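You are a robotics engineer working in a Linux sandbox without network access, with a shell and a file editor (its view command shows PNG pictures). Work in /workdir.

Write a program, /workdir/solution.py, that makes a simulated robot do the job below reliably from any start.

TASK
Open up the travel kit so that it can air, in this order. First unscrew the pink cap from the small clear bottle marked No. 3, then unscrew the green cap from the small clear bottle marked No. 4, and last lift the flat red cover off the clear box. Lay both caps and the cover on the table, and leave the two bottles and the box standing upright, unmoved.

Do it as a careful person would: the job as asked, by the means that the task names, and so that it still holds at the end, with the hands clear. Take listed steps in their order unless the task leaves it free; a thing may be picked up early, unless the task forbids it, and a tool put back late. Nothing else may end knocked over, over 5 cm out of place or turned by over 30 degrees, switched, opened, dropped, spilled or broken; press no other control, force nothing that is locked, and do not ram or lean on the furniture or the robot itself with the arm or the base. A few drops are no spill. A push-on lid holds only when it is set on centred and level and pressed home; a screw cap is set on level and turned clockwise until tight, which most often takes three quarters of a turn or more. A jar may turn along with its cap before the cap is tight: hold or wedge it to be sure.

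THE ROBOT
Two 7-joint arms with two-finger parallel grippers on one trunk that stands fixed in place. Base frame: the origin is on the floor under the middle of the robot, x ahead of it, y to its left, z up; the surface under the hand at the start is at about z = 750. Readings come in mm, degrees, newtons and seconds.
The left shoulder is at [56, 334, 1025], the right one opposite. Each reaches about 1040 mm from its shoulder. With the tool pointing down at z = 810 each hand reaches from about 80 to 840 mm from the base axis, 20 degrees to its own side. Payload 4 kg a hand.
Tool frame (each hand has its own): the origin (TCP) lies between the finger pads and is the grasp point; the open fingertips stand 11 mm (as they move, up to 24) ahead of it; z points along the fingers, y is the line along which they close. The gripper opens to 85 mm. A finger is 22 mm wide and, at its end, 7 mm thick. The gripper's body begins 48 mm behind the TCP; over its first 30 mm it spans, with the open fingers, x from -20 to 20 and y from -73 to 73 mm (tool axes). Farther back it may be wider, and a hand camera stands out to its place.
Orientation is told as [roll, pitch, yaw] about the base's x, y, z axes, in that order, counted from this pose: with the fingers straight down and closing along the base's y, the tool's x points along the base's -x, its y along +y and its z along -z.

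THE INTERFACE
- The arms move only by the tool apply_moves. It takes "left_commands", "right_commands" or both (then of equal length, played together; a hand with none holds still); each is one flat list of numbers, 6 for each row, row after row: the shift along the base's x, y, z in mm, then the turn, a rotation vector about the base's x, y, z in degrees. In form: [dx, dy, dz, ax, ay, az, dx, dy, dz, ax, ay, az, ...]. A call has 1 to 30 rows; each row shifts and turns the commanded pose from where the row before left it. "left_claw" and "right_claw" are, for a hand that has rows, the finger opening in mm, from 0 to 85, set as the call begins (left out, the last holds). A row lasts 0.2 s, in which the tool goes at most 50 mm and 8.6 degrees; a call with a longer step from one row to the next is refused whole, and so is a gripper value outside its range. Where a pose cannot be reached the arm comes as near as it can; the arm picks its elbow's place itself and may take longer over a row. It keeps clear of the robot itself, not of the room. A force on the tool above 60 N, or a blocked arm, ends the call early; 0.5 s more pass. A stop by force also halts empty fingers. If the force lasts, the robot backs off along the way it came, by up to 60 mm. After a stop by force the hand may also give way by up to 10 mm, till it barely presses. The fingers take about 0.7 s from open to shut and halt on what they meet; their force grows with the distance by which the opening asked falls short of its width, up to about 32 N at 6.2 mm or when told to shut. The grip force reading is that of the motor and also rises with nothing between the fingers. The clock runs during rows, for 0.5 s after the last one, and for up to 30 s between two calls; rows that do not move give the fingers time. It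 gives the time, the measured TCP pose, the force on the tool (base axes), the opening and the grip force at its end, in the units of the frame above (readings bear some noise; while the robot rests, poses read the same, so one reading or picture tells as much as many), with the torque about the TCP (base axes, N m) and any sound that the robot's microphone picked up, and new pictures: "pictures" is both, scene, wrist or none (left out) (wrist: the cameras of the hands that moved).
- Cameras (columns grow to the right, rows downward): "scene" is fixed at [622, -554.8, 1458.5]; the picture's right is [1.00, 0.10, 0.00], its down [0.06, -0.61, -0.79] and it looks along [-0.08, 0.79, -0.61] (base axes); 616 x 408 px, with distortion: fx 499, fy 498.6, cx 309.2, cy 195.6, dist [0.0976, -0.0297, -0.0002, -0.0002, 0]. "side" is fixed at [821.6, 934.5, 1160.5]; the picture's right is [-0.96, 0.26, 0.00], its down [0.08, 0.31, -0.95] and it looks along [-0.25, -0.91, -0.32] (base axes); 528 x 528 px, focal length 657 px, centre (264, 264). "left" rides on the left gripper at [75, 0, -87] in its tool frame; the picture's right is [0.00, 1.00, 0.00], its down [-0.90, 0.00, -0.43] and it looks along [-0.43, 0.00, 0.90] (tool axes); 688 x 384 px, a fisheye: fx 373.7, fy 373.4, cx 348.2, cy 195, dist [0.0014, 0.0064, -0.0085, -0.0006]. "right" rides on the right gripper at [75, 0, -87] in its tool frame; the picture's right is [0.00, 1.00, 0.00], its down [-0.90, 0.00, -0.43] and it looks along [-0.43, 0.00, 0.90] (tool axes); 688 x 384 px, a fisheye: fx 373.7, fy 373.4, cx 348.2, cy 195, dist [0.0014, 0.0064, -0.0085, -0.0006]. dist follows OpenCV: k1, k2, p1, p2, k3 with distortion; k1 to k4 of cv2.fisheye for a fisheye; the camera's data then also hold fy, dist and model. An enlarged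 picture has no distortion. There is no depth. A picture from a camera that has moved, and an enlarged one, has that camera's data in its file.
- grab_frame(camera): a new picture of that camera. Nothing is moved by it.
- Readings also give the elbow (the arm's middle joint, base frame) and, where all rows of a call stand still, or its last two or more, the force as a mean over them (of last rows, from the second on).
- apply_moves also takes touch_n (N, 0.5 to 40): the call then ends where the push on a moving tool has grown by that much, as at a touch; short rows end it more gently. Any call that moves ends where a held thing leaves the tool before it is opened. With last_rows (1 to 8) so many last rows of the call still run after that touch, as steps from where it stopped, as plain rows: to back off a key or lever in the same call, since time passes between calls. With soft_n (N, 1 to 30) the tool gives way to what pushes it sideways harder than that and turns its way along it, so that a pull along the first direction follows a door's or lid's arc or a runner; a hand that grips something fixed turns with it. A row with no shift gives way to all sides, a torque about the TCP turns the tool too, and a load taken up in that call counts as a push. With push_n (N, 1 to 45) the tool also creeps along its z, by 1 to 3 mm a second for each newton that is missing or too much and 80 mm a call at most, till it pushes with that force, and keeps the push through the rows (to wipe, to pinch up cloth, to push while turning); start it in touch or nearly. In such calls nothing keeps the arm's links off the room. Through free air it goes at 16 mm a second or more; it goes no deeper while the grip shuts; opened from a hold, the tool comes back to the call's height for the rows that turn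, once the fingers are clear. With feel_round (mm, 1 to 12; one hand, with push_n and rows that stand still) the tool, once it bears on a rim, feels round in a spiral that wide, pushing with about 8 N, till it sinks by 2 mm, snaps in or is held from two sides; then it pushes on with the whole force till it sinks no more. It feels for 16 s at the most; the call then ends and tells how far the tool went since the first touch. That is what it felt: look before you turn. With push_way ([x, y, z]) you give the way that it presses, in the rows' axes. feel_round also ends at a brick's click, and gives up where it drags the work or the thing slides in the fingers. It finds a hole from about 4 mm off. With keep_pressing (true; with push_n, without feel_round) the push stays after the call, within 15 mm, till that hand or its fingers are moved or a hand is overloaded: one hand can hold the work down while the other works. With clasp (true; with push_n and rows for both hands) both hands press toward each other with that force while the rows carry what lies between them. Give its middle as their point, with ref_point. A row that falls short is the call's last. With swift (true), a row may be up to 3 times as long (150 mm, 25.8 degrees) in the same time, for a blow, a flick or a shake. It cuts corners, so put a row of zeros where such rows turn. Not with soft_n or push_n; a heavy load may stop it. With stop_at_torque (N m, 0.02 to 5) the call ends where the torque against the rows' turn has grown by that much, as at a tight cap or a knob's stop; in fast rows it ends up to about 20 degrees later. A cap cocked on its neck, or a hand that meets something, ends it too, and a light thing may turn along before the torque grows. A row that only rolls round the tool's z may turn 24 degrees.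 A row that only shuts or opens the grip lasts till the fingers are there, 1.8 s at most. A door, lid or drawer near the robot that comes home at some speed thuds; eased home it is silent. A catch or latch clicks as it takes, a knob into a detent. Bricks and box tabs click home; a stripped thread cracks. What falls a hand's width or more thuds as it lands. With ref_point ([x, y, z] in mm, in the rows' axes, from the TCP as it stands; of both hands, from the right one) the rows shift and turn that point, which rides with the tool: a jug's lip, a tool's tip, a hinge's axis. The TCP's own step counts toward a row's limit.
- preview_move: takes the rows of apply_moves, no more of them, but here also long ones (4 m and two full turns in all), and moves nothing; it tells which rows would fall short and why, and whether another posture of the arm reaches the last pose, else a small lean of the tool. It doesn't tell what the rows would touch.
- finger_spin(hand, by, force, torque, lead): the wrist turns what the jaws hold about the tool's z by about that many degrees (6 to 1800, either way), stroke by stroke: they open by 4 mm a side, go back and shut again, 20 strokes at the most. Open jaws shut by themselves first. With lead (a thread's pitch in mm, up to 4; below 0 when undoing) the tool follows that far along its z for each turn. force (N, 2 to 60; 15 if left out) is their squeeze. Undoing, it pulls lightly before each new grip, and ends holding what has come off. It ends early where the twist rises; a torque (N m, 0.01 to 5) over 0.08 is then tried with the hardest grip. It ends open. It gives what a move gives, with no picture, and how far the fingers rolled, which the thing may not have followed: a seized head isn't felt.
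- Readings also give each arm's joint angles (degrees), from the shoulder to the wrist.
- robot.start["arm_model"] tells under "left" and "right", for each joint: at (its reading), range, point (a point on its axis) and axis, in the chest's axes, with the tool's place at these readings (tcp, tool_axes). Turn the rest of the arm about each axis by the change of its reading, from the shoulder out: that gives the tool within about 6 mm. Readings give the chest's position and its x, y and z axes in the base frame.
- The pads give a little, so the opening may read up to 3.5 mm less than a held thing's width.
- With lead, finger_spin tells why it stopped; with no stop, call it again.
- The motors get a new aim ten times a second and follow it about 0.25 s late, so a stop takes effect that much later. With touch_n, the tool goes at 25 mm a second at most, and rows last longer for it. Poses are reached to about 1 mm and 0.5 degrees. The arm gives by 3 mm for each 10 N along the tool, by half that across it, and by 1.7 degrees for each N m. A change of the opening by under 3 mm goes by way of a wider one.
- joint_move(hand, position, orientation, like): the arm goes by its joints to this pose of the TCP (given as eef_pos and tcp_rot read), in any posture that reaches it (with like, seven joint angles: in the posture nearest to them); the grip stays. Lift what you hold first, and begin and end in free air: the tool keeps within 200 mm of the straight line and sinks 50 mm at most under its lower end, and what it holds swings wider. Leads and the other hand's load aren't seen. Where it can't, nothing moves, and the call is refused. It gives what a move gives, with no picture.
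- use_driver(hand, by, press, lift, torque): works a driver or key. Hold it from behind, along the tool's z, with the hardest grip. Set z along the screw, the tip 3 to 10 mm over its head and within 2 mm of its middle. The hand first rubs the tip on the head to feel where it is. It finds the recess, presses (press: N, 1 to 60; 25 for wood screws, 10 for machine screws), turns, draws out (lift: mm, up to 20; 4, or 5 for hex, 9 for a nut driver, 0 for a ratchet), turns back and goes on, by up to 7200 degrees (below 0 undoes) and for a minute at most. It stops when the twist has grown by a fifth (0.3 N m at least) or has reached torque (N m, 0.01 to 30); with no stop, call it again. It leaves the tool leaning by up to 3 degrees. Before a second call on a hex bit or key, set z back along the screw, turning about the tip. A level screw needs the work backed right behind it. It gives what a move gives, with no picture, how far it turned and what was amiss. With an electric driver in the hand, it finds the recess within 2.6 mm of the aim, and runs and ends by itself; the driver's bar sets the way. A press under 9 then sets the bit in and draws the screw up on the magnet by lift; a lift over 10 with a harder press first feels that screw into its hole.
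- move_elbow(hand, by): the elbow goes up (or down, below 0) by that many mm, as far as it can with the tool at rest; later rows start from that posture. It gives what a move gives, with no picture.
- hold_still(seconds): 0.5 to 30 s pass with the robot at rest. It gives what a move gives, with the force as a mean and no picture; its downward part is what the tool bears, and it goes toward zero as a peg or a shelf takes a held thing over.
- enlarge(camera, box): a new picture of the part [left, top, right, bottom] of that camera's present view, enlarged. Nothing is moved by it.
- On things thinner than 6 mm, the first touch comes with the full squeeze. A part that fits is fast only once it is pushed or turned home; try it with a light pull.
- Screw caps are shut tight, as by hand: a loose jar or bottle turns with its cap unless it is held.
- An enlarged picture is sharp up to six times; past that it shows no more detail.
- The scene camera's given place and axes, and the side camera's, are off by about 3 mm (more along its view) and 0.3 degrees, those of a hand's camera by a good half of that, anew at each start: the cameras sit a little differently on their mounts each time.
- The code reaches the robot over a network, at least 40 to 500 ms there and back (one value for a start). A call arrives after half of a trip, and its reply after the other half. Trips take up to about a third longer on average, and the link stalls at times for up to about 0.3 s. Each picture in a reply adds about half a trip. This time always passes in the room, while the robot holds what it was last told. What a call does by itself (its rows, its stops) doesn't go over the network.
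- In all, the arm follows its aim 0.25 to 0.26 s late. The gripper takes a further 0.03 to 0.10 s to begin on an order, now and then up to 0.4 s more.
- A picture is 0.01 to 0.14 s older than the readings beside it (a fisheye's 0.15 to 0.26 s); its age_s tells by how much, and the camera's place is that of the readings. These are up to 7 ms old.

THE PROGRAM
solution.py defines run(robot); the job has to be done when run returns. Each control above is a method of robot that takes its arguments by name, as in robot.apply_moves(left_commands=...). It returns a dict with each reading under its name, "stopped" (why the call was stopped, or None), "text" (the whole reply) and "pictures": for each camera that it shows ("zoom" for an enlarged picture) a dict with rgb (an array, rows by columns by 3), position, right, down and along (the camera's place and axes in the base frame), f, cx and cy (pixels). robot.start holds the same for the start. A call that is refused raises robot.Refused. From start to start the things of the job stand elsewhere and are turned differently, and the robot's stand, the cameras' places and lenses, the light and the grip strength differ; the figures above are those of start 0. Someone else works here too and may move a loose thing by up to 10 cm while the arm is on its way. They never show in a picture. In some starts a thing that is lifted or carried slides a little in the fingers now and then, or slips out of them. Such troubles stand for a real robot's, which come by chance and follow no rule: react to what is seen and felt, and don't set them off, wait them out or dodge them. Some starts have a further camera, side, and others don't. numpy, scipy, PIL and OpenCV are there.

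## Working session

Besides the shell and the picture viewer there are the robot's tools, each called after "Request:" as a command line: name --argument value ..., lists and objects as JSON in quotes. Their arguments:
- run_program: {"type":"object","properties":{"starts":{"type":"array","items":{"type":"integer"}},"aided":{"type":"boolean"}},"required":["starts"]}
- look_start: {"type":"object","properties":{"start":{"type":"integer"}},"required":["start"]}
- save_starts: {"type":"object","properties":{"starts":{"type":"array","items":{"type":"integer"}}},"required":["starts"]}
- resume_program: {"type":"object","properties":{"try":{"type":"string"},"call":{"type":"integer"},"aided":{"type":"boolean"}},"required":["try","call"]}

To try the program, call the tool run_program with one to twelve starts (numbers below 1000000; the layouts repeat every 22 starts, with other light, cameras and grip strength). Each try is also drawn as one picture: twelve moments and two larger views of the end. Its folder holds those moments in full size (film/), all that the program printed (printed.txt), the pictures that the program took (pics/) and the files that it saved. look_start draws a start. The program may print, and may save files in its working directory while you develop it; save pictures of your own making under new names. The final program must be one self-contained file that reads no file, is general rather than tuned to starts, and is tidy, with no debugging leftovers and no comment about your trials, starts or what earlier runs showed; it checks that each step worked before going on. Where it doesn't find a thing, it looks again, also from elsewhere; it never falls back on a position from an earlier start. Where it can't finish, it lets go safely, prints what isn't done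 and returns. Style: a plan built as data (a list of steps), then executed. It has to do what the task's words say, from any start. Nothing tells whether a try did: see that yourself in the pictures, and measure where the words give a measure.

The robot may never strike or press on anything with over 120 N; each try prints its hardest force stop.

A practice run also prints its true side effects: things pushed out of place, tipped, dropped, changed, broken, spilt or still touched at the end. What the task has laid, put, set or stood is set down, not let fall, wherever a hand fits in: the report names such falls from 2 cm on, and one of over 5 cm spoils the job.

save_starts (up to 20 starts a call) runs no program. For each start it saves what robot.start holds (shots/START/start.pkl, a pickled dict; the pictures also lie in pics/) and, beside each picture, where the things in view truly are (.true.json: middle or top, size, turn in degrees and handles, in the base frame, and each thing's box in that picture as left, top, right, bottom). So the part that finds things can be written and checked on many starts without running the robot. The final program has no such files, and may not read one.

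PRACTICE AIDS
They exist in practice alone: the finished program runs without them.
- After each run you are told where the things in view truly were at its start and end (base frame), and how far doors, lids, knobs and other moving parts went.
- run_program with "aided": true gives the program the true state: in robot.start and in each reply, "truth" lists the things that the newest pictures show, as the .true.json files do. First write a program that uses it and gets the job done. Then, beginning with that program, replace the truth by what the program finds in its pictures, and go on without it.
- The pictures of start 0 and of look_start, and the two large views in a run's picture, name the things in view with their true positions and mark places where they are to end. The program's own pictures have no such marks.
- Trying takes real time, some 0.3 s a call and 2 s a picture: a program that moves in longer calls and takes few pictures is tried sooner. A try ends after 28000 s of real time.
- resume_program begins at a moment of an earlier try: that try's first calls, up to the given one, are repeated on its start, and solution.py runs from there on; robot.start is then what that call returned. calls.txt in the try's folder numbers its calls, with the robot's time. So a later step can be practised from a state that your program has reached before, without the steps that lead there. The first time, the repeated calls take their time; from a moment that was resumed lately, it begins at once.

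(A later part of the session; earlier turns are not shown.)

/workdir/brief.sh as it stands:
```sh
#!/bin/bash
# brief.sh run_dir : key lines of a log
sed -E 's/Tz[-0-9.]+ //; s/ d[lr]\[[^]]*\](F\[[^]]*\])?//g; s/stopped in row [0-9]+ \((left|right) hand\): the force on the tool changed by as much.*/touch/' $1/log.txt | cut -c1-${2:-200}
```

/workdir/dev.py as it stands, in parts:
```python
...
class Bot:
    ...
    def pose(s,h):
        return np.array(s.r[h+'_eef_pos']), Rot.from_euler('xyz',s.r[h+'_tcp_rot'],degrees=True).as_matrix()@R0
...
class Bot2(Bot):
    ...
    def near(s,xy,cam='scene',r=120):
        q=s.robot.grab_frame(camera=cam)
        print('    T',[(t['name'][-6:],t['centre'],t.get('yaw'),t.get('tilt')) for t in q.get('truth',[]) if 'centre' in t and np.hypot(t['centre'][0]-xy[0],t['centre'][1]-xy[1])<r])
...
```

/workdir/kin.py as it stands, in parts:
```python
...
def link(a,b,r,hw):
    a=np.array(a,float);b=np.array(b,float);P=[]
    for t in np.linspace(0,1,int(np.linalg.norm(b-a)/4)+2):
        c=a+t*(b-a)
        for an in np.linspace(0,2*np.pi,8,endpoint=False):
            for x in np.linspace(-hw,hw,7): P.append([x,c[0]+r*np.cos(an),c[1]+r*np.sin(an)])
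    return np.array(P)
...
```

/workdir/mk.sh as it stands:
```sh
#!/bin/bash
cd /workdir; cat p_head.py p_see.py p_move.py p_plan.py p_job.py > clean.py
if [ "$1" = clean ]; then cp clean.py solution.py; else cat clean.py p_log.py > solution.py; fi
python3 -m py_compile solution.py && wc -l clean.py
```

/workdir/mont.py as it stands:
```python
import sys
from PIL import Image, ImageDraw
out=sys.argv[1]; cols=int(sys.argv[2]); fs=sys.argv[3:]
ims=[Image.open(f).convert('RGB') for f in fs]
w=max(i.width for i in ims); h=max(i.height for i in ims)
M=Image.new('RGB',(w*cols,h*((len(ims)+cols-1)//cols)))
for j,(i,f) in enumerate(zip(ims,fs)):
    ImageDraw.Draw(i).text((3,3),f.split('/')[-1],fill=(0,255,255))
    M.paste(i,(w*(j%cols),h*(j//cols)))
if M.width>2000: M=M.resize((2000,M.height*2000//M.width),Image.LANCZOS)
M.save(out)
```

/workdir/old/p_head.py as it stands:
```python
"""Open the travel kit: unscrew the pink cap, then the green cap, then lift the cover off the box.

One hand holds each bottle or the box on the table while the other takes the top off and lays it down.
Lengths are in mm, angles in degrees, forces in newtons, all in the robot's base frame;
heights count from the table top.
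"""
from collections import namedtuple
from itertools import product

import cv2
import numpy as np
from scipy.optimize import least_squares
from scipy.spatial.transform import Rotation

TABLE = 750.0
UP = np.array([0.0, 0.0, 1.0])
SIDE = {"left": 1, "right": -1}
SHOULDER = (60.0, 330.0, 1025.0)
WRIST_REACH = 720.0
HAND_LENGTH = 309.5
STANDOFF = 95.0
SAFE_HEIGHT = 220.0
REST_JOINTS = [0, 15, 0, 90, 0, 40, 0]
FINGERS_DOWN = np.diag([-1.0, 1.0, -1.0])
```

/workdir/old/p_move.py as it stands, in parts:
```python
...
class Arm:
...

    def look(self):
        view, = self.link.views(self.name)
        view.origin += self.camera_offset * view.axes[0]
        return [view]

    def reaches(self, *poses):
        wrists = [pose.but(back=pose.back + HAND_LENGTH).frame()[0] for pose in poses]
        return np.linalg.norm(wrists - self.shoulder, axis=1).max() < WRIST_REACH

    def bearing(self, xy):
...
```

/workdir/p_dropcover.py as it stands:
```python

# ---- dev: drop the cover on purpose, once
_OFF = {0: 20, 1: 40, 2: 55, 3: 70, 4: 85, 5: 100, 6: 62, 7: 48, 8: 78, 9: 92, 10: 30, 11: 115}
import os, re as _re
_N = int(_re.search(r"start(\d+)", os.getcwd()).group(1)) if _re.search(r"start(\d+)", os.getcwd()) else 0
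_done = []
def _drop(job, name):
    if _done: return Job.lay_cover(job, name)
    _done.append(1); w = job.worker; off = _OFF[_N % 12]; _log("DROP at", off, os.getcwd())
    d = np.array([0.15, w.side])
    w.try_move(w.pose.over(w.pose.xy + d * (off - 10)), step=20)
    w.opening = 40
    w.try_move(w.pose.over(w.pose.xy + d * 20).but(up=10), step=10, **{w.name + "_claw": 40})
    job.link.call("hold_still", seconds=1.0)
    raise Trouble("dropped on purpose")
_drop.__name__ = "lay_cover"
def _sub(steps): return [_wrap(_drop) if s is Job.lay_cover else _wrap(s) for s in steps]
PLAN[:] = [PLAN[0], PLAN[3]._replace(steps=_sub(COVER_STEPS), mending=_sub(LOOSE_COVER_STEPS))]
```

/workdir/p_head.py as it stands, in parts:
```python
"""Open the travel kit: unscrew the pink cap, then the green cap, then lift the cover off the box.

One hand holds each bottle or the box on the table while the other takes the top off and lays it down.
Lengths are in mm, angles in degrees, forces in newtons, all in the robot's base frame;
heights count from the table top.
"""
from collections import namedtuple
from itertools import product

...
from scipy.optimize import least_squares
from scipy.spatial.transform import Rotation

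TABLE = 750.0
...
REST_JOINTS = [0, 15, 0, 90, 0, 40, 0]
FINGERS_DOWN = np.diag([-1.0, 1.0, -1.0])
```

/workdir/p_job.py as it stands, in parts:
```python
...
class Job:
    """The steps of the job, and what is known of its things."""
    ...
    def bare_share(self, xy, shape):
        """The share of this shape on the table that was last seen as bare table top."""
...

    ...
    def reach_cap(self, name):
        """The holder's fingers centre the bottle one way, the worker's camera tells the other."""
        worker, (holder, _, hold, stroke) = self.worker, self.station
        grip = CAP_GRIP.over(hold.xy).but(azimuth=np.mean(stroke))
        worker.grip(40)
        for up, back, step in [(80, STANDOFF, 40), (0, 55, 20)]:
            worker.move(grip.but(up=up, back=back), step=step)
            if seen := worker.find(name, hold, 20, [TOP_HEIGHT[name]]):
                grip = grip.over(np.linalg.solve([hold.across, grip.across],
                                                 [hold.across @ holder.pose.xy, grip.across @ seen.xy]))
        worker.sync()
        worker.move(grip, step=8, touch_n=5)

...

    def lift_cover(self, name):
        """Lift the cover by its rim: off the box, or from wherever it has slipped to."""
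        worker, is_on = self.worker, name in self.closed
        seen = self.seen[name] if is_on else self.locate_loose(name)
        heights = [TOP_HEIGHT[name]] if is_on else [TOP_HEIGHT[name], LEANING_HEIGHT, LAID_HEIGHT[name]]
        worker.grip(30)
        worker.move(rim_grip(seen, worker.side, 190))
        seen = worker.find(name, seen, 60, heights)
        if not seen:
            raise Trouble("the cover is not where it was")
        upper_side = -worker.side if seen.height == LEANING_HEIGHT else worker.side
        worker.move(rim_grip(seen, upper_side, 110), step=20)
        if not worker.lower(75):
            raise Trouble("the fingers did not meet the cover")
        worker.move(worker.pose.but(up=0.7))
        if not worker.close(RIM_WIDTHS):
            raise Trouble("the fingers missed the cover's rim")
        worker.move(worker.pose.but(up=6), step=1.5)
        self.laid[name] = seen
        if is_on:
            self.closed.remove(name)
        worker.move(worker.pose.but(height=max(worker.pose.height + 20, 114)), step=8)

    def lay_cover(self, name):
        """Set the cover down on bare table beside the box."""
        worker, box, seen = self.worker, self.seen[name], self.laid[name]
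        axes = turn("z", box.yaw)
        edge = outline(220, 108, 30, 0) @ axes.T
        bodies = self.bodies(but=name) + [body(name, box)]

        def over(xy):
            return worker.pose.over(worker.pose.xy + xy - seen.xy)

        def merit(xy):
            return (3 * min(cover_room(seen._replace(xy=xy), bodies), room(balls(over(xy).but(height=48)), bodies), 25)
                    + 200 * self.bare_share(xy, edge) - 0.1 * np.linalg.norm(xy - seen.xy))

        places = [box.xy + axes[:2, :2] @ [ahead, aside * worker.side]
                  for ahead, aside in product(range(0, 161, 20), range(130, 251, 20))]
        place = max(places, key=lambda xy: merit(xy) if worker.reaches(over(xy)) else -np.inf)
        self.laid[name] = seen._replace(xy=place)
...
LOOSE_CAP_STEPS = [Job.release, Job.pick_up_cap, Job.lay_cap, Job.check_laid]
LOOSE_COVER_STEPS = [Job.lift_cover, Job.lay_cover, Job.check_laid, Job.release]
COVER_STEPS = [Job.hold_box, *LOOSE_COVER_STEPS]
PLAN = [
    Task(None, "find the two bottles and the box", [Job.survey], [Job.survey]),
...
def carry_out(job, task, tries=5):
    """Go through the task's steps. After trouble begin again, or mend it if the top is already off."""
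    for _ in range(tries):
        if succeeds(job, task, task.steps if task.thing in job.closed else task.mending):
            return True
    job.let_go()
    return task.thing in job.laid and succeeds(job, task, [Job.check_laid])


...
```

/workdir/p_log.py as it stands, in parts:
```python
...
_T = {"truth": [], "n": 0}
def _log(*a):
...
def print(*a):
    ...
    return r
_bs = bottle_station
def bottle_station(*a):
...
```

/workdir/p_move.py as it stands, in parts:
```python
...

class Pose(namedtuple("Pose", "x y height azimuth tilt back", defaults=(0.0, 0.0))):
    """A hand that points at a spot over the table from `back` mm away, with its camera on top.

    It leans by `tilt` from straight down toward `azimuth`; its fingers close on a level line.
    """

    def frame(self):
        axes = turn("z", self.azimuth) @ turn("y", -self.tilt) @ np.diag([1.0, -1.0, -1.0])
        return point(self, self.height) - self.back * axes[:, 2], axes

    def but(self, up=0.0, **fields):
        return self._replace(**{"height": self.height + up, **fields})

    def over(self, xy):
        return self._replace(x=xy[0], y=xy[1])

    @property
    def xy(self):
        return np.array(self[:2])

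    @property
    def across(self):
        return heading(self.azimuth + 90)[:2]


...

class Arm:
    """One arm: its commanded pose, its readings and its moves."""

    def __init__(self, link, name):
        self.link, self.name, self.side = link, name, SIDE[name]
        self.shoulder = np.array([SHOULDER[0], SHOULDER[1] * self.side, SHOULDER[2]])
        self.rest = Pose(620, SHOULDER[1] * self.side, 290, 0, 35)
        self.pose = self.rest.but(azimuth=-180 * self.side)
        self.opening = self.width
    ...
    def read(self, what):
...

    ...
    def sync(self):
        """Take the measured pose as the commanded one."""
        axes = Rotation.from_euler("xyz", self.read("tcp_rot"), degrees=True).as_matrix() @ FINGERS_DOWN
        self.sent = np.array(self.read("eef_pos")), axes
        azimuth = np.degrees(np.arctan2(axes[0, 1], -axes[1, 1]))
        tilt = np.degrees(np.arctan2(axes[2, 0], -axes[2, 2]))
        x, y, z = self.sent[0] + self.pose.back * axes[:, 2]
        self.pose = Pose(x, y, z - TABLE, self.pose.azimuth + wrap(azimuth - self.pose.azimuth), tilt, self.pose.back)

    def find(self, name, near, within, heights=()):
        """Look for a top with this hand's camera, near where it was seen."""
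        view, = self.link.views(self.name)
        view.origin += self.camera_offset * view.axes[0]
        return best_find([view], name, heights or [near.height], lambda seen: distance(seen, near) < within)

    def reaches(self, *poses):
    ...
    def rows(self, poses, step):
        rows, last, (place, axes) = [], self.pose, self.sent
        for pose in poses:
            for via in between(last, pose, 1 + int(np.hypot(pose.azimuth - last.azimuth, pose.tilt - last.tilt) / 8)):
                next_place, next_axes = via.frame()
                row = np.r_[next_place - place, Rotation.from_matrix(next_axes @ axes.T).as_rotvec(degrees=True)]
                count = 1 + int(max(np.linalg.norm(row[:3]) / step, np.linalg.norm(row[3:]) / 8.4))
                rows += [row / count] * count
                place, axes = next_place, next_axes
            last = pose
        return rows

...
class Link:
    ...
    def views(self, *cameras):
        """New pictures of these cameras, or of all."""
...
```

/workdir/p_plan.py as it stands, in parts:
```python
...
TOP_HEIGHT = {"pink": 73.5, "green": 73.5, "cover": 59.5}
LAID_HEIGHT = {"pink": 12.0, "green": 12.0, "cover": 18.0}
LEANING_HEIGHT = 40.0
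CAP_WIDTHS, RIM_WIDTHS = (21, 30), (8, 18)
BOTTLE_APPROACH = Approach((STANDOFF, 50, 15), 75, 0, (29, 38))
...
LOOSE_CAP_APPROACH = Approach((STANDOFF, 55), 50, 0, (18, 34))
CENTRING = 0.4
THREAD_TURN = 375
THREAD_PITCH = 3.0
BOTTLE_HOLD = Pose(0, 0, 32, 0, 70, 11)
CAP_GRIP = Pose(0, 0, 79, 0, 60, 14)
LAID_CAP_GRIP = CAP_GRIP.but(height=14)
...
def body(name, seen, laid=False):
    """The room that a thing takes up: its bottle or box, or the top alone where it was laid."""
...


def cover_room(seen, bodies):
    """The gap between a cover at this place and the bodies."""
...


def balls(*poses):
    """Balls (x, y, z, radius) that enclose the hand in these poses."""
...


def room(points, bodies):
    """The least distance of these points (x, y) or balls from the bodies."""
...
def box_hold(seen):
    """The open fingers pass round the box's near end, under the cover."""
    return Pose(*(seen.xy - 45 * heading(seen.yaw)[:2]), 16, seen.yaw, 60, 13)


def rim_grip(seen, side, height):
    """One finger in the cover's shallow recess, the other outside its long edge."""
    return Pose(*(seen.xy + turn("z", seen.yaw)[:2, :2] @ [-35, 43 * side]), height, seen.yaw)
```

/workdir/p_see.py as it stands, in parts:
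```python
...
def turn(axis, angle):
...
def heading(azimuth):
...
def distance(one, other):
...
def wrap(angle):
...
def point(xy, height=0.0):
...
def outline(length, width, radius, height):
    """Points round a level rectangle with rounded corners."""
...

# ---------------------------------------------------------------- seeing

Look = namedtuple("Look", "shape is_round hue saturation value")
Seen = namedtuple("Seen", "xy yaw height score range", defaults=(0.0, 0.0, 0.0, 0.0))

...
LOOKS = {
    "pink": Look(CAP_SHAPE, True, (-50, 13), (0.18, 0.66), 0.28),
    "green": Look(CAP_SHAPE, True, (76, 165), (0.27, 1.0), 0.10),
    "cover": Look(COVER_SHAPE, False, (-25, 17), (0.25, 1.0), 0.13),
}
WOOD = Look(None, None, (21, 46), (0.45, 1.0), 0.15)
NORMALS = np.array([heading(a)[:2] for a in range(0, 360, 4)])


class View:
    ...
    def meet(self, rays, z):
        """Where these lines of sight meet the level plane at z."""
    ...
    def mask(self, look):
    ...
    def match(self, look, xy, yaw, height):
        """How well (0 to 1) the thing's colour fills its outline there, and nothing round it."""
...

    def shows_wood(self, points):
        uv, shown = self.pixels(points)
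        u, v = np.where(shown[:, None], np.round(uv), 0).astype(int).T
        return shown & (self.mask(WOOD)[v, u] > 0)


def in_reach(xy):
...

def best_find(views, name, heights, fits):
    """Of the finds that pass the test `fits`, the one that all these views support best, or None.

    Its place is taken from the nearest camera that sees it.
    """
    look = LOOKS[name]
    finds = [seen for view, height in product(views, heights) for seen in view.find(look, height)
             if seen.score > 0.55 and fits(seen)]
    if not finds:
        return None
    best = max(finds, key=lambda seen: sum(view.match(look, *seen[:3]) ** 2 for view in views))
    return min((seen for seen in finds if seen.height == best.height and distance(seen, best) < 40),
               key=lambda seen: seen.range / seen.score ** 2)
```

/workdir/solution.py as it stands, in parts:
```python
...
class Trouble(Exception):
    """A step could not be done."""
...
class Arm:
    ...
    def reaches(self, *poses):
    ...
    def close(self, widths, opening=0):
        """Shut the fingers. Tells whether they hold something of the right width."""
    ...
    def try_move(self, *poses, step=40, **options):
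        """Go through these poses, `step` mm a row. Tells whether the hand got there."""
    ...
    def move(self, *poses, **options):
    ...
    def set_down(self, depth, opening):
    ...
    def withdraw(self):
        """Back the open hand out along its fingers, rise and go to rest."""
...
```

```bash
cd /workdir; ls runs | tail -9; for n in 1 3; do ./brief.sh runs/021_start$n 170 | sed -n '/DROP/,$p' | sed -E 's/ q\[[^]]*\]//' | grep -v "n0 {'hand\|PRINT" | head -44; done; ls runs/021_start3/pics | grep png | tr '\n' ' '
```

```text
018_start29
018_start30
018_start34
018_start37
021_start1
021_start2
021_start3
021_start4
021_start5
DROP at 40 /workdir/runs/021_start1
  29 t53.0 r n2  [438, -172, 864] [0, 0, -180] F[-0.4, -0.7, -0.1] w12.1/77.8  
      TRUTH lid [476, -129, 835] y0.0 t0
  30 t54.3 r n3 {'claw': 40} [440, -192, 874] [0, 0, -180] F[0.1, 0.5, -0.6] w39.9/77.8  
      TRUTH lid [482, -153, 807] y1.0 t56
  31 t56.0 r n0 {'seconds': 1.0} [440, -193, 874] [0, 0, -180] F[0.5, -0.7, -0.4] w39.9/77.8  
STEP let_go
  33 t57.2 r n1 {'claw': 40} [440, -193, 874] [0, 0, -180] F[-0.6, 0.0, -0.5] w39.9/77.8  
  34 t58.5 r n3  [440, -192, 914] [0, 0, -180] F[-0.1, -0.2, -0.2] w39.9/77.8  
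  35 t59.6 r n2  [440, -192, 970] [0, 0, -180] F[0.0, 0.6, -0.2] w39.9/77.8  
STEP lift_cover cover
    SEE 40 cover views 4 [ 465.5 -186.8] at 59.5 yaw -1.9 s 0.60 err [-16.5 -33.8]
  41 t64.7 r n1 {'claw': 30} [620, -330, 1040] [0, 35, -180] F[-0.7, -0.2, 0.6] w30.0/77.8  
  42 t67.4 r n10  [429, -228, 940] [0, 0, 178] F[-0.4, -0.2, -0.1] w30.0/77.8  
      TRUTH lid [483, -153, 806] y0.0 t54
    SEE 43 cover views 1 [ 461.9 -136.2] at 40.0 yaw -6.7 s 0.94 err [-21.1  16.8]
  44 t70.3 r n9  [431, -89, 859] [0, 0, 173] F[-0.5, 0.3, 0.4] w30.0/77.8  
      TRUTH lid [486, -161, 823] y-13.0 t4
  45 t73.3 r n30 {'touch_n': 2.0} [432, -89, 849] [0, 0, 173] F[1.4, 0.0, 1.0] w30.0/77.8  STOP touch
      TRUTH lid [489, -157, 843] y-12.0 t35
  46 t74.3 r n1  [431, -88, 850] [0, 0, 173] F[0.4, 0.6, 0.9] w30.0/77.8  
      TRUTH lid [489, -159, 841] y-13.0 t30
  47 t75.6 r n1 {'claw': 0} [431, -88, 850] [0, 0, 173] F[-0.6, 0.0, 0.2] w0.0/77.8  
      TRUTH lid [482, -156, 831] y-23.0 t16
STEP let_go
  49 t77.2 r n1 {'claw': 40} [432, -88, 850] [0, 0, 173] F[-0.6, 1.4, 1.1] w40.1/77.8  
      TRUTH lid [487, -169, 839] y-17.0 t27
  50 t78.5 r n3  [432, -90, 890] [0, 0, 173] F[0.3, 0.9, -0.2] w40.1/77.8  
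      TRUTH lid [481, -184, 792] y-10.0 t36
  51 t79.8 r n3  [432, -89, 971] [0, 0, 173] F[-0.2, 0.1, -0.7] w40.1/77.8  
      TRUTH lid [481, -186, 791] y-8.0 t36
STEP lift_cover cover
    SEE 56 cover views 4 [ 485.4 -224.3] at 18.0 yaw 0.7 s 0.67 err [  4.4 -37.3]
  57 t85.3 r n1 {'claw': 30} [620, -330, 1040] [0, 35, 180] F[0.4, 0.1, -0.6] w29.8/77.8  
  58 t88.1 r n10  [450, -268, 941] [0, 0, -179] F[0.5, -0.1, -1.2] w29.8/77.8  
    SEE 59 cover views 1 [ 471.8 -181.9] at 40.0 yaw -9.7 s 0.95 err [-9.2  6.1]
  60 t91.0 r n8  [443, -134, 859] [0, 0, 171] F[0.3, 0.3, 0.7] w29.8/77.8  
      TRUTH lid [481, -189, 789] y-6.0 t36
  61 t93.4 r n30 {'touch_n': 2.0} [444, -134, 851] [0, 0, 171] F[-0.5, -0.6, 1.2] w29.8/77.8  STOP touch
  62 t94.3 r n1  [445, -134, 852] [0, 0, 171] F[0.0, -1.4, 0.8] w29.8/77.8  
  63 t95.6 r n1 {'claw': 0} [445, -134, 852] [0, 0, 171] F[0.7, 0.8, 1.2] w0.0/77.8  
      TRUTH lid [475, -195, 815] y-16.0 t4
STEP let_go
  65 t97.1 r n1 {'claw': 40} [445, -134, 852] [0, 0, 171] F[-0.7, -0.4, 0.0] w39.7/77.8  
DROP at 70 /workdir/runs/021_start3
  29 t52.1 r n4  [447, -113, 864] [0, 0, -179] F[0.7, 0.2, 0.1] w12.0/77.8  
      TRUTH lid [481, -70, 835] y1.0 t0
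  30 t53.3 r n3 {'claw': 40} [449, -134, 874] [0, 0, -179] F[0.2, -0.6, -1.3] w40.3/77.8  
      TRUTH lid [488, -88, 788] y7.0 t41
  31 t54.9 r n0 {'seconds': 1.0} [449, -134, 874] [0, 0, -179] F[0.4, 0.5, -0.8] w40.3/77.8  
STEP let_go
  33 t55.8 r n1 {'claw': 40} [449, -134, 874] [0, 0, -179] F[-0.4, 0.1, -0.7] w40.3/77.8  
  34 t57.0 r n3  [451, -132, 913] [0, 0, -179] F[0.3, -0.3, 0.1] w40.3/77.8  
  35 t58.2 r n2  [449, -131, 970] [0, 0, -179] F[0.8, -0.1, -1.8] w40.3/77.8  
STEP lift_cover cover
    SEE 40 cover views 4 None
  41 t63.2 r n6  [501, -169, 1039] [0, 15, 180] F[-0.5, -0.3, 0.2] w40.3/77.8  
    SEE 45 cover views 4 [490.  -77.8] at 18.0 yaw 6.9 s 0.86 err [ 1.  10.2]
  47 t67.1 r n1 {'claw': 30} [620, -330, 1040] [0, 35, -180] F[0.6, 0.1, 0.2] w30.2/77.8  
  48 t69.7 r n10  [459, -125, 938] [0, 0, -173] F[-0.6, -0.3, 0.4] w30.2/77.8  
    SEE 49 cover views 1 [472.4 -80.6] at 18.0 yaw 6.7 s 0.94 err [-16.6   8.4]
  50 t71.6 r n5  [442, -127, 859] [0, 0, -173] F[-1.8, 0.6, -0.6] w30.2/77.8  
  51 t78.2 r n30 {'touch_n': 2.0} [442, -127, 824] [0, 0, -173] F[-0.4, 0.5, -1.3] w30.2/77.8  
  52 t82.1 r n30 {'touch_n': 2.0} [442, -127, 807] [0, 0, -173] F[1.2, 0.7, -0.1] w30.2/77.8  STOP touch
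  53 t83.0 r n1  [442, -128, 808] [0, 0, -173] F[0.6, -0.8, 1.6] w30.2/77.8  
  54 t84.2 r n1 {'claw': 0} [442, -128, 808] [0, 0, -173] F[0.9, 1.0, -0.6] w0.2/77.8  
STEP let_go
  56 t85.5 r n1 {'claw': 40} [442, -128, 808] [0, 0, -173] F[-0.1, -0.5, 0.3] w40.1/77.8  
  57 t86.7 r n3  [442, -127, 848] [0, 0, -173] F[-0.5, -0.1, 0.7] w40.1/77.8  
  58 t88.0 r n4  [441, -127, 971] [0, 0, -173] F[-0.2, 0.0, 0.1] w40.1/77.8  
STEP lift_cover cover
    SEE 63 cover views 4 None
  64 t93.0 r n6  [501, -170, 1039] [0, 15, 180] F[0.4, 0.4, -0.3] w40.1/77.8  
    SEE 68 cover views 4 [490.3 -76.9] at 18.0 yaw 7.1 s 0.86 err [ 1.3 11.1]
  70 t97.1 r n1 {'claw': 30} [620, -330, 1040] [0, 35, -180] F[-0.2, -0.3, -0.3] w30.1/77.8  
  71 t99.8 r n10  [460, -125, 940] [0, 0, -173] F[0.5, 0.0, -0.1] w30.1/77.8  
    SEE 72 cover views 1 [474.6 -81. ] at 18.0 yaw 6.8 s 0.94 err [-14.4   7. ]
  73 t101.7 r n5  [444, -126, 860] [0, 0, -173] F[0.0, 0.3, 0.0] w30.1/77.8  
  74 t108.3 r n30 {'touch_n': 2.0} [444, -128, 824] [0, 0, -173] F[-0.6, -0.3, 0.4] w30.1/77.8  
  75 t112.4 r n30 {'touch_n': 2.0} [444, -128, 806] [0, 0, -173] F[0.2, -0.5, -0.3] w30.1/77.8  STOP touch
  76 t113.2 r n1  [444, -128, 806] [0, 0, -173] F[-0.1, -0.3, 0.1] w30.1/77.8  
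  77 t114.4 r n1 {'claw': 0} [444, -128, 807] [0, 0, -173] F[0.1, 0.3, -0.1] w0.0/77.8  
STEP let_go
  79 t115.7 r n1 {'claw': 40} [444, -128, 807] [0, 0, -173] F[0.3, -0.6, -0.4] w39.8/77.8  
  80 t116.9 r n3  [445, -129, 847] [0, 0, -173] F[0.4, 0.8, 0.1] w39.8/77.8  
  81 t118.3 r n4  [445, -129, 970] [0, 0, -173] F[-0.5, -0.6, -1.3] w39.8/77.8  
STEP lift_cover cover
    SEE 86 cover views 4 None
000_left.png 000_right.png 000_scene.png 000_side.png 005_scene.png 006_right.png 007_left.png 008_side.png 009_scene.png 010_right.png 011_left.png 012_side.png 016_left.png 018_left.png 021_left.png 027_right.png 040_zoom.png 046_scene.png 047_right.png 048_left.png 049_side.png 051_scene.png 052_right.png 053_left.png 054_side.png 059_right.png 067_zoom.png 073_scene.png 074_right.png 075_left.png 076_side.png 078_scene.png 079_right.png 080_left.png 081_side.png 086_right.png 094_zoom.png 100_scene.png 101_right.png 102_left.png 103_side.png 105_scene.png 106_right.png 107_left.png 108_side.png 113_right.png 120_zoom.png 126_scene.png 127_right.png 128_left.png 129_side.png 131_scene.png 132_right.png 133_left.png 134_side.png 138_right.png 146_zoom.png 157_scene.png 158_right.png 159_left.png 160_side.png 162_scene.png 163_right.png 164_left.png 165_side.png 168_scene.png 169_right.png 170_left.png 171_side.png 173_zoom.png 
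```

```bash
cd /workdir; p=runs/021_start3/pics; python3 mont.py m0.png 3 $p/040_zoom.png $p/046_scene.png $p/049_side.png $p/048_left.png $p/052_right.png $p/059_right.png
```

```text
(no output)
```

View /workdir/m0.png

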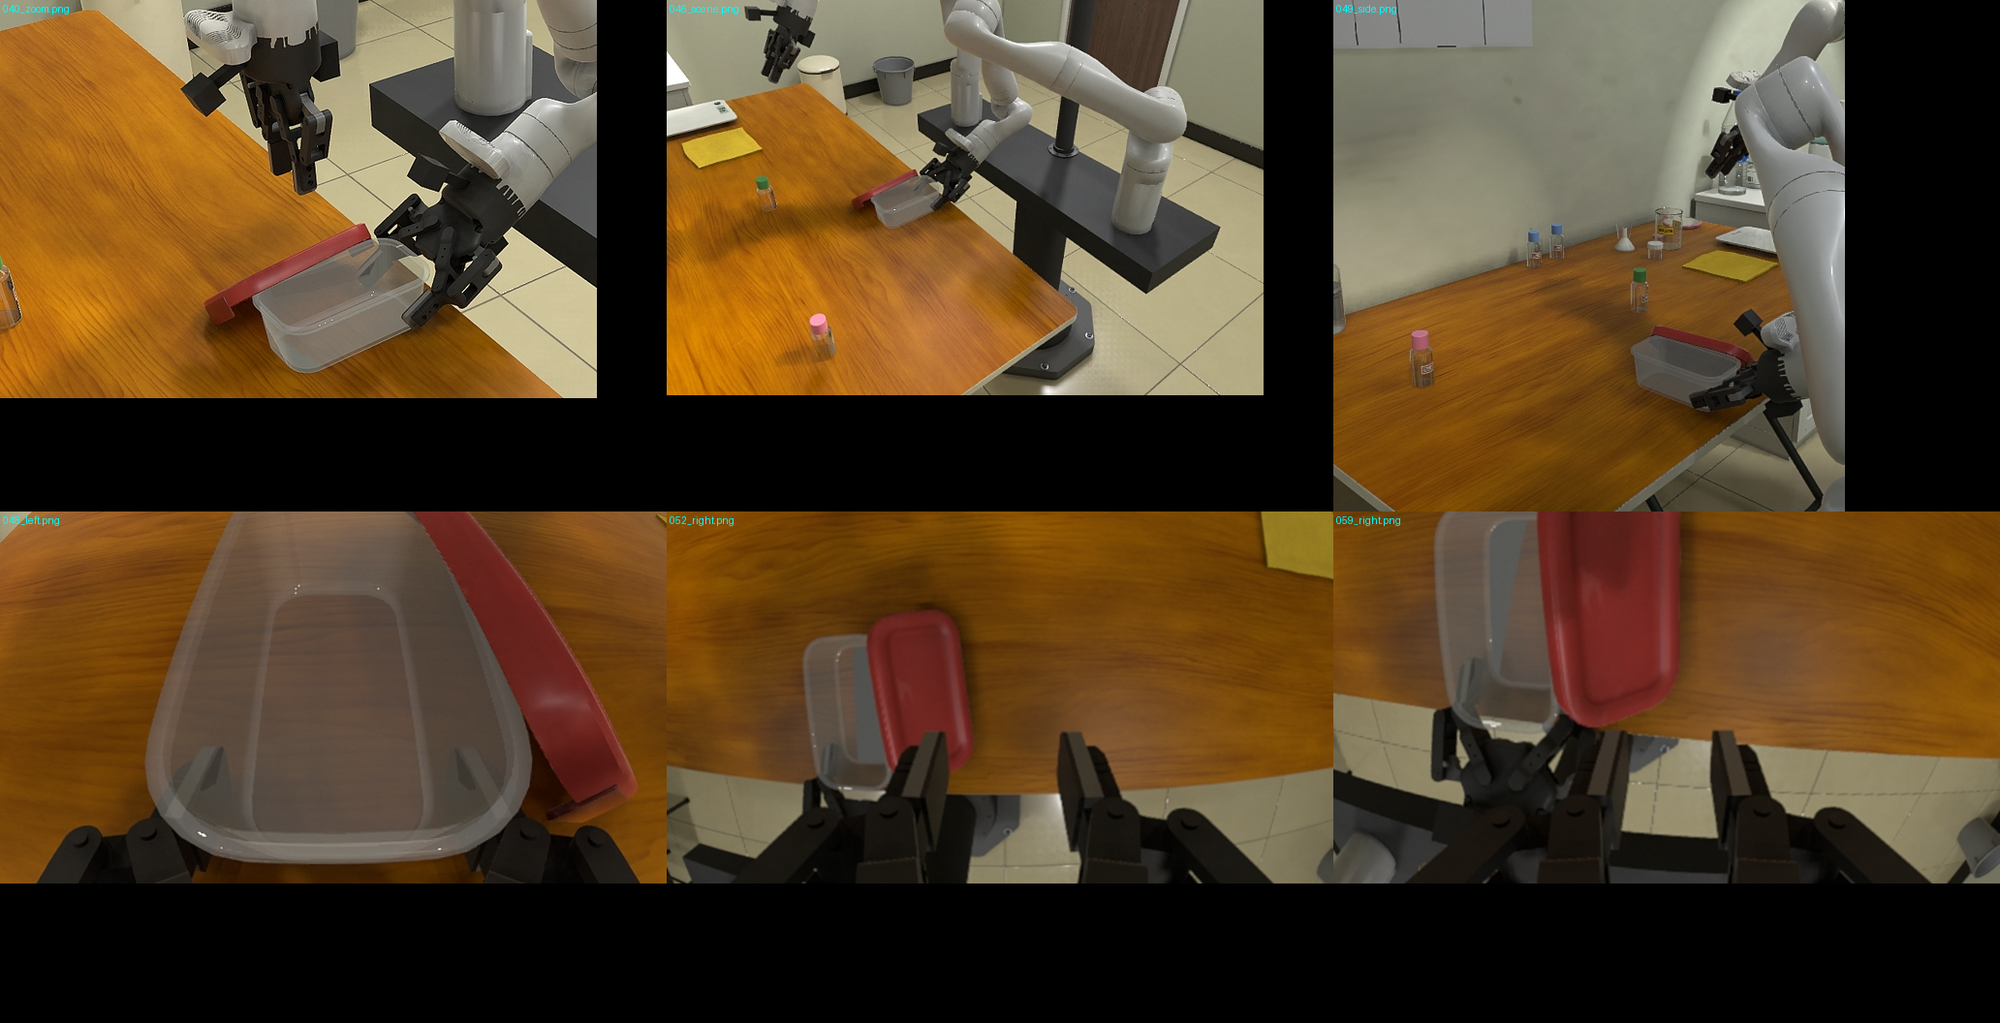

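```bash
cd /workdir; python3 - <<'P'
def sub(f, *pairs):
    s=open(f).read()
    for a,b in pairs:
        assert a in s,(f,a)
        s=s.replace(a,b)
    open(f,'w').write(s)
def cut(f,a,b):
    s=open(f).read(); return s[s.index(a):s.index(b)]
sub('p_head.py',('from scipy.spatial.transform','from scipy.spatial import ConvexHull\nfrom scipy.spatial.transform'))
pose_old=cut('p_move.py','class Pose(','class Arm:')
sub('p_move.py',(pose_old,''),
 ('''        azimuth = np.degrees(np.arctan2(axes[0, 1], -axes[1, 1]))
        tilt = np.degrees(np.arctan2(axes[2, 0], -axes[2, 2]))
        x, y, z = self.sent[0] + self.pose.back * axes[:, 2]
        self.pose = Pose(x, y, z - TABLE, self.pose.azimuth + wrap(azimuth - self.pose.azimuth), tilt, self.pose.back)
''','''        azimuth, roll, pitch = Rotation.from_matrix(axes @ OVER_X).as_euler("ZXY", degrees=True)
        azimuth = self.pose.azimuth + wrap(azimuth - self.pose.azimuth)
        x, y, z = self.sent[0] + self.pose.back * axes[:, 2]
        self.pose = Pose(x, y, z - TABLE, azimuth, -pitch, roll, self.pose.back)
'''),
 ('''1 + int(np.hypot(pose.azimuth - last.azimuth, pose.tilt - last.tilt) / 8)''','''1 + int(np.linalg.norm(np.subtract(pose, last)[3:6]) / 8)'''),
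 ('''    def find(self, name, near, within, heights=()):
        """Look for a top with this hand's camera, near where it was seen."""
        view, = self.link.views(self.name)
        view.origin += self.camera_offset * view.axes[0]
        return best_find([view], name, heights or [near.height], lambda seen: distance(seen, near) < within)
''','''    def look(self):
        view, = self.link.views(self.name)
        view.origin += self.camera_offset * view.axes[0]
        return view

    def find(self, name, near, within):
        """Look for a top with this hand's camera, near where it was seen."""
        return best_find([self.look()], name, [near.height], lambda seen: distance(seen, near) < within)
'''))
sub('p_head.py',('FINGERS_DOWN = np.diag([-1.0, 1.0, -1.0])\n','FINGERS_DOWN = np.diag([-1.0, 1.0, -1.0])\nOVER_X = np.diag([1.0, -1.0, -1.0])\n'))
s=open('p_head.py').read()
print(s[-400:])
print(open('p_see.py').read()[:300])
P
```

```text
east_squares
from scipy.spatial import ConvexHull
from scipy.spatial.transform import Rotation

TABLE = 750.0
UP = np.array([0.0, 0.0, 1.0])
SIDE = {"left": 1, "right": -1}
SHOULDER = (60.0, 330.0, 1025.0)
WRIST_REACH = 720.0
HAND_LENGTH = 309.5
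STANDOFF = 95.0
SAFE_HEIGHT = 220.0
REST_JOINTS = [0, 15, 0, 90, 0, 40, 0]
FINGERS_DOWN = np.diag([-1.0, 1.0, -1.0])
OVER_X = np.diag([1.0, -1.0, -1.0])



# ---------------------------------------------------------------- geometry

def turn(axis, angle):
    return Rotation.from_euler(axis, angle, degrees=True).as_matrix()


def heading(azimuth):
    return turn("z", azimuth)[:, 0]


def direction(vector):
    return np.degrees(np.arctan2(vector[1], 
```

```bash
cd /workdir; cat > ed.py <<'P'
def sub(f, *pairs):
    s=open(f).read()
    for a,b in pairs:
        assert a in s,(f,a)
        s=s.replace(a,b)
    open(f,'w').write(s)
def cut(f,a,b=None):
    s=open(f).read(); i=s.index(a); return s[i:s.index(b,i)] if b else s[i:]
P
python3 - <<'P'
from ed import *
sub('p_see.py',
 ('''

# ---------------------------------------------------------------- seeing
''','''

class Pose(namedtuple("Pose", "x y height azimuth tilt roll back", defaults=(0.0, 0.0, 0.0))):
    """A hand that points at a spot over the table from `back` mm away, with its camera on top.

    It leans by `tilt` from straight down toward `azimuth`; without `roll` its fingers close on a level line.
    The cover's pose is that of a hand which points squarely at its middle.
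    """

    def lean(self):
        return turn("ZXY", [self.azimuth, self.roll, -self.tilt])

    def frame(self):
        axes = self.lean() @ OVER_X
        return point(self, self.height) - self.back * axes[:, 2], axes

    def but(self, up=0.0, **fields):
        return self._replace(**{"height": self.height + up, **fields})

    def over(self, xy):
        return self._replace(x=xy[0], y=xy[1])

    def shifted(self, ahead=0.0, left=0.0, up=0.0):
        """This pose shifted along its own leaning axes."""
        return Pose(*(self[:3] + self.lean() @ [ahead, left, up]), *self[3:])

    @property
    def xy(self):
        return np.array(self[:2])

    @property
    def across(self):
        return heading(self.azimuth + 90)[:2]


def between(start, end, legs):
    return [Pose(*pose) for pose in np.linspace(start, end, legs + 1)[1:]]


# ---------------------------------------------------------------- seeing
'''),
 ('NORMALS = np.array([heading(a)[:2] for a in range(0, 360, 4)])\n',''),
 (cut('p_see.py','    def find(self','    def shows_wood'),'''    def patches(self, look, z):
        """Patches of the thing's colour and about its size: their edges and frames as they fall on the plane at z."""
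        span = np.ptp(look.shape[:, 1])
        for contour in cv2.findContours(self.mask(look), cv2.RETR_EXTERNAL, cv2.CHAIN_APPROX_NONE)[0]:
            uv = contour[:, 0]
            rays = self.rays(uv)
            inner = np.all((uv > 1) & (uv < self.size - 2), axis=1)
            if inner.sum() >= 16 and rays[:, 2].max() < -0.1:
                edge = self.meet(rays, z)
                middle, sides, yaw = cv2.minAreaRect(np.float32(edge))
                if 0.5 * span < min(sides) < 2 * span and in_reach(middle):
                    yield edge[inner][::1 + inner.sum() // 200], middle, yaw

    def outside(self, edge, points, z):
        """How far the edge lies outside the outline of these points, on the plane at z."""
        lines = ConvexHull(self.meet(points - self.origin, z)).equations
        return (edge @ lines[:, :2].T + lines[:, 2]).max(axis=1)

    def find(self, look, height):
        """Fit the thing's outline, level and with its middle at this height, to each patch of its colour."""
        z = TABLE + height

        def misfit(guess, edge):
            x, y, yaw, swell = guess
            points = look.shape @ turn("z", 0.0 if look.is_round else yaw).T + [x, y, z]
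            return np.r_[self.outside(edge, points, z) - swell, [0.3 * swell] * (len(edge) // 2)]

        for edge, middle, yaw in self.patches(look, z):
            guesses = [[*middle, t, 0.0] for t in ([0.0] if look.is_round else [yaw, yaw + 90])]
            x, y, yaw, _ = best_fit(misfit, guesses, look, edge).x
            yaw = 0.0 if look.is_round else (yaw + 90) % 180 - 90
            yield Seen(np.array([x, y]), yaw, height, self.match(look, (x, y), yaw, height),
                       np.linalg.norm([x, y, z] - self.origin))

'''),
 ('''def best_find(''','''def best_fit(misfit, guesses, look, *more):
    fits = [least_squares(misfit, guess, args=more, loss="cauchy", f_scale=np.ptp(look.shape[:, 1]) / 40, max_nfev=40)
            for guess in guesses]
    return min(fits, key=lambda fit: fit.cost)


def leaning_cover(views, yaw):
    """The pose of a cover that may lean, from its outline in two close views, or None."""
    look, z = LOOKS["cover"], TABLE + 40
    patches = [max(view.patches(look, z), key=lambda patch: np.ptp(patch[0], axis=0).prod(), default=None)
               for view in views]
    if not all(patches):
        return None

    def misfit(guess):
        points = look.shape @ Pose(*guess).lean().T + point(guess, guess[2])
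        return np.concatenate([view.outside(patch[0], points, z) for view, patch in zip(views, patches)])

    fit = best_fit(misfit, [[*patches[0][1], 40, yaw, 0, roll] for roll in (-40, 0, 40)], look)
    return Pose(*fit.x) if np.median(abs(fit.fun)) < 2.5 else None


def best_find('''))
sub('p_plan.py',('Pose(0, 0, 32, 0, 70, 11)','Pose(0, 0, 32, 0, 70, back=11)'),('Pose(0, 0, 79, 0, 60, 14)','Pose(0, 0, 79, 0, 60, back=14)'),
 ('16, seen.yaw, 60, 13)','16, seen.yaw, 60, back=13)'),('LEANING_HEIGHT = 40.0\n',''),
 (cut('p_plan.py','def rim_grip'),'''def rim_grip(cover, side):
    """One finger in the cover's shallow recess, the other outside its long edge."""
    return cover.shifted(-35, 43 * side, 28.5)
'''))
sub('p_job.py',('worker.find(name, hold, 20, [TOP_HEIGHT[name]])','worker.find(name, self.seen[name]._replace(xy=hold.xy), 20)'),
 (cut('p_job.py','    def lift_cover','# ------------------'),'''    def lift_cover(self, name):
        """Pull the cover off the box by its rim."""
        worker, seen = self.worker, self.seen[name]
        worker.grip(30)
        worker.move(rim_grip(Pose(*seen.xy, 160, seen.yaw), worker.side))
        seen = worker.find(name, seen, 20) or seen
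        self.grip_rim(Pose(*seen.xy, seen.height, seen.yaw))
        self.closed.remove(name)
        worker.move(worker.pose.but(height=COVER_CARRY), step=8)

    def pick_up_cover(self, name):
        """Take up a cover that has slipped from the fingers, be it on the box, beside it or leaning on it."""
        worker, box = self.worker, self.seen[name]
        worker.grip(30)
        views = []
        for aside in (170, 30):
            worker.move(Pose(*box.xy, 230, box.yaw).shifted(20, aside * worker.side))
            views.append(worker.look())
        cover = leaning_cover(views, box.yaw)
        if not cover:
            raise Trouble("the cover is not near the box")
        self.grip_rim(cover)
        height = max(COVER_CARRY, worker.pose.height + 20)
        worker.move(worker.pose.but(up=15), worker.pose.but(height=height, tilt=0, roll=0), step=8)

    def grip_rim(self, cover):
        """Feel for the floor of the cover's recess, grip the rim and lift it a little."""
        worker = self.worker
        grip = rim_grip(cover, worker.side)
        worker.move(grip.shifted(up=20).but(height=170), grip.shifted(up=20), step=20)
        worker.try_move(grip.shifted(up=-10), step=1.2, touch_n=2)
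        worker.move(worker.pose.shifted(up=0.7))
        if not worker.close(RIM_WIDTHS):
            raise Trouble("the fingers missed the cover's rim")
        worker.move(worker.pose.but(up=6), step=1.5)

    def lay_cover(self, name):
        """Set the cover down on bare table beside the box."""
        worker, box = self.worker, self.seen[name]
        edge = outline(220, 108, 30, 0) @ turn("z", box.yaw).T
        bodies = self.bodies(but=name) + [body(name, box)]

        def merit(place):
            grip = rim_grip(place, worker.side)
            if not worker.reaches(grip):
                return -np.inf
            return (3 * min(cover_room(Seen(place.xy, box.yaw), bodies), room(balls(grip), bodies), 25)
                    + 200 * self.bare_share(place.xy, edge) - 0.1 * distance(place, box))

        place = max((Pose(*box.xy, LAID_HEIGHT[name], box.yaw).shifted(ahead, aside * worker.side)
                     for ahead, aside in product(range(0, 161, 20), range(130, 251, 20))), key=merit)
        self.laid[name] = Seen(place.xy, box.yaw)
        down = rim_grip(place, worker.side)
        worker.move(down.but(height=worker.pose.height), down.but(up=17), step=20)
        worker.set_down(30, 30)
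        worker.withdraw()


'''),
 ('''LOOSE_COVER_STEPS = [Job.lift_cover, Job.lay_cover, Job.check_laid, Job.release]
COVER_STEPS = [Job.hold_box, *LOOSE_COVER_STEPS]
''','''COVER_STEPS = [Job.hold_box, Job.lift_cover, Job.lay_cover, Job.check_laid, Job.release]
LOOSE_COVER_STEPS = [Job.pick_up_cover, Job.lay_cover, Job.check_laid, Job.release]
'''),
 ('return task.thing in job.laid and succeeds','return task.thing in job.seen and task.thing not in job.closed and succeeds'))
sub('p_plan.py',('CENTRING = 0.4\n','CENTRING = 0.4\nCOVER_CARRY = 114.0\n'))
sub('p_log.py',('_bs = bottle_station','''_lc = leaning_cover
def leaning_cover(views, yaw):
    r = _lc(views, yaw); _log("    LEAN", r and np.round(r, 1).tolist(), [(t["centre"], t["yaw"], t["tilt"]) for t in _T["truth"] if t["name"] == "lid"]); return r
_bs = bottle_station'''))
P
./mk.sh; cat p_dropcover.py >> solution.py; time OMP_NUM_THREADS=1 python3 v1.py 0 80
```

```text
889 clean.py
2 4 ['4:pink e16 s0.91']
8 4 ['3:pink e18 s0.78']
12 4 ['4:green e5 s0.65', '3:green e5 s0.65']
18 4 ['3:pink e3 s0.68']
37 4 ['4:pink e7 s0.64', '3:pink e7 s0.64']
38 4 ['3:green e1 s0.66']
58 4 ['3:pink e3 s0.64']
real	0m52.369s
user	1m39.471s
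sys	0m2.366s
```

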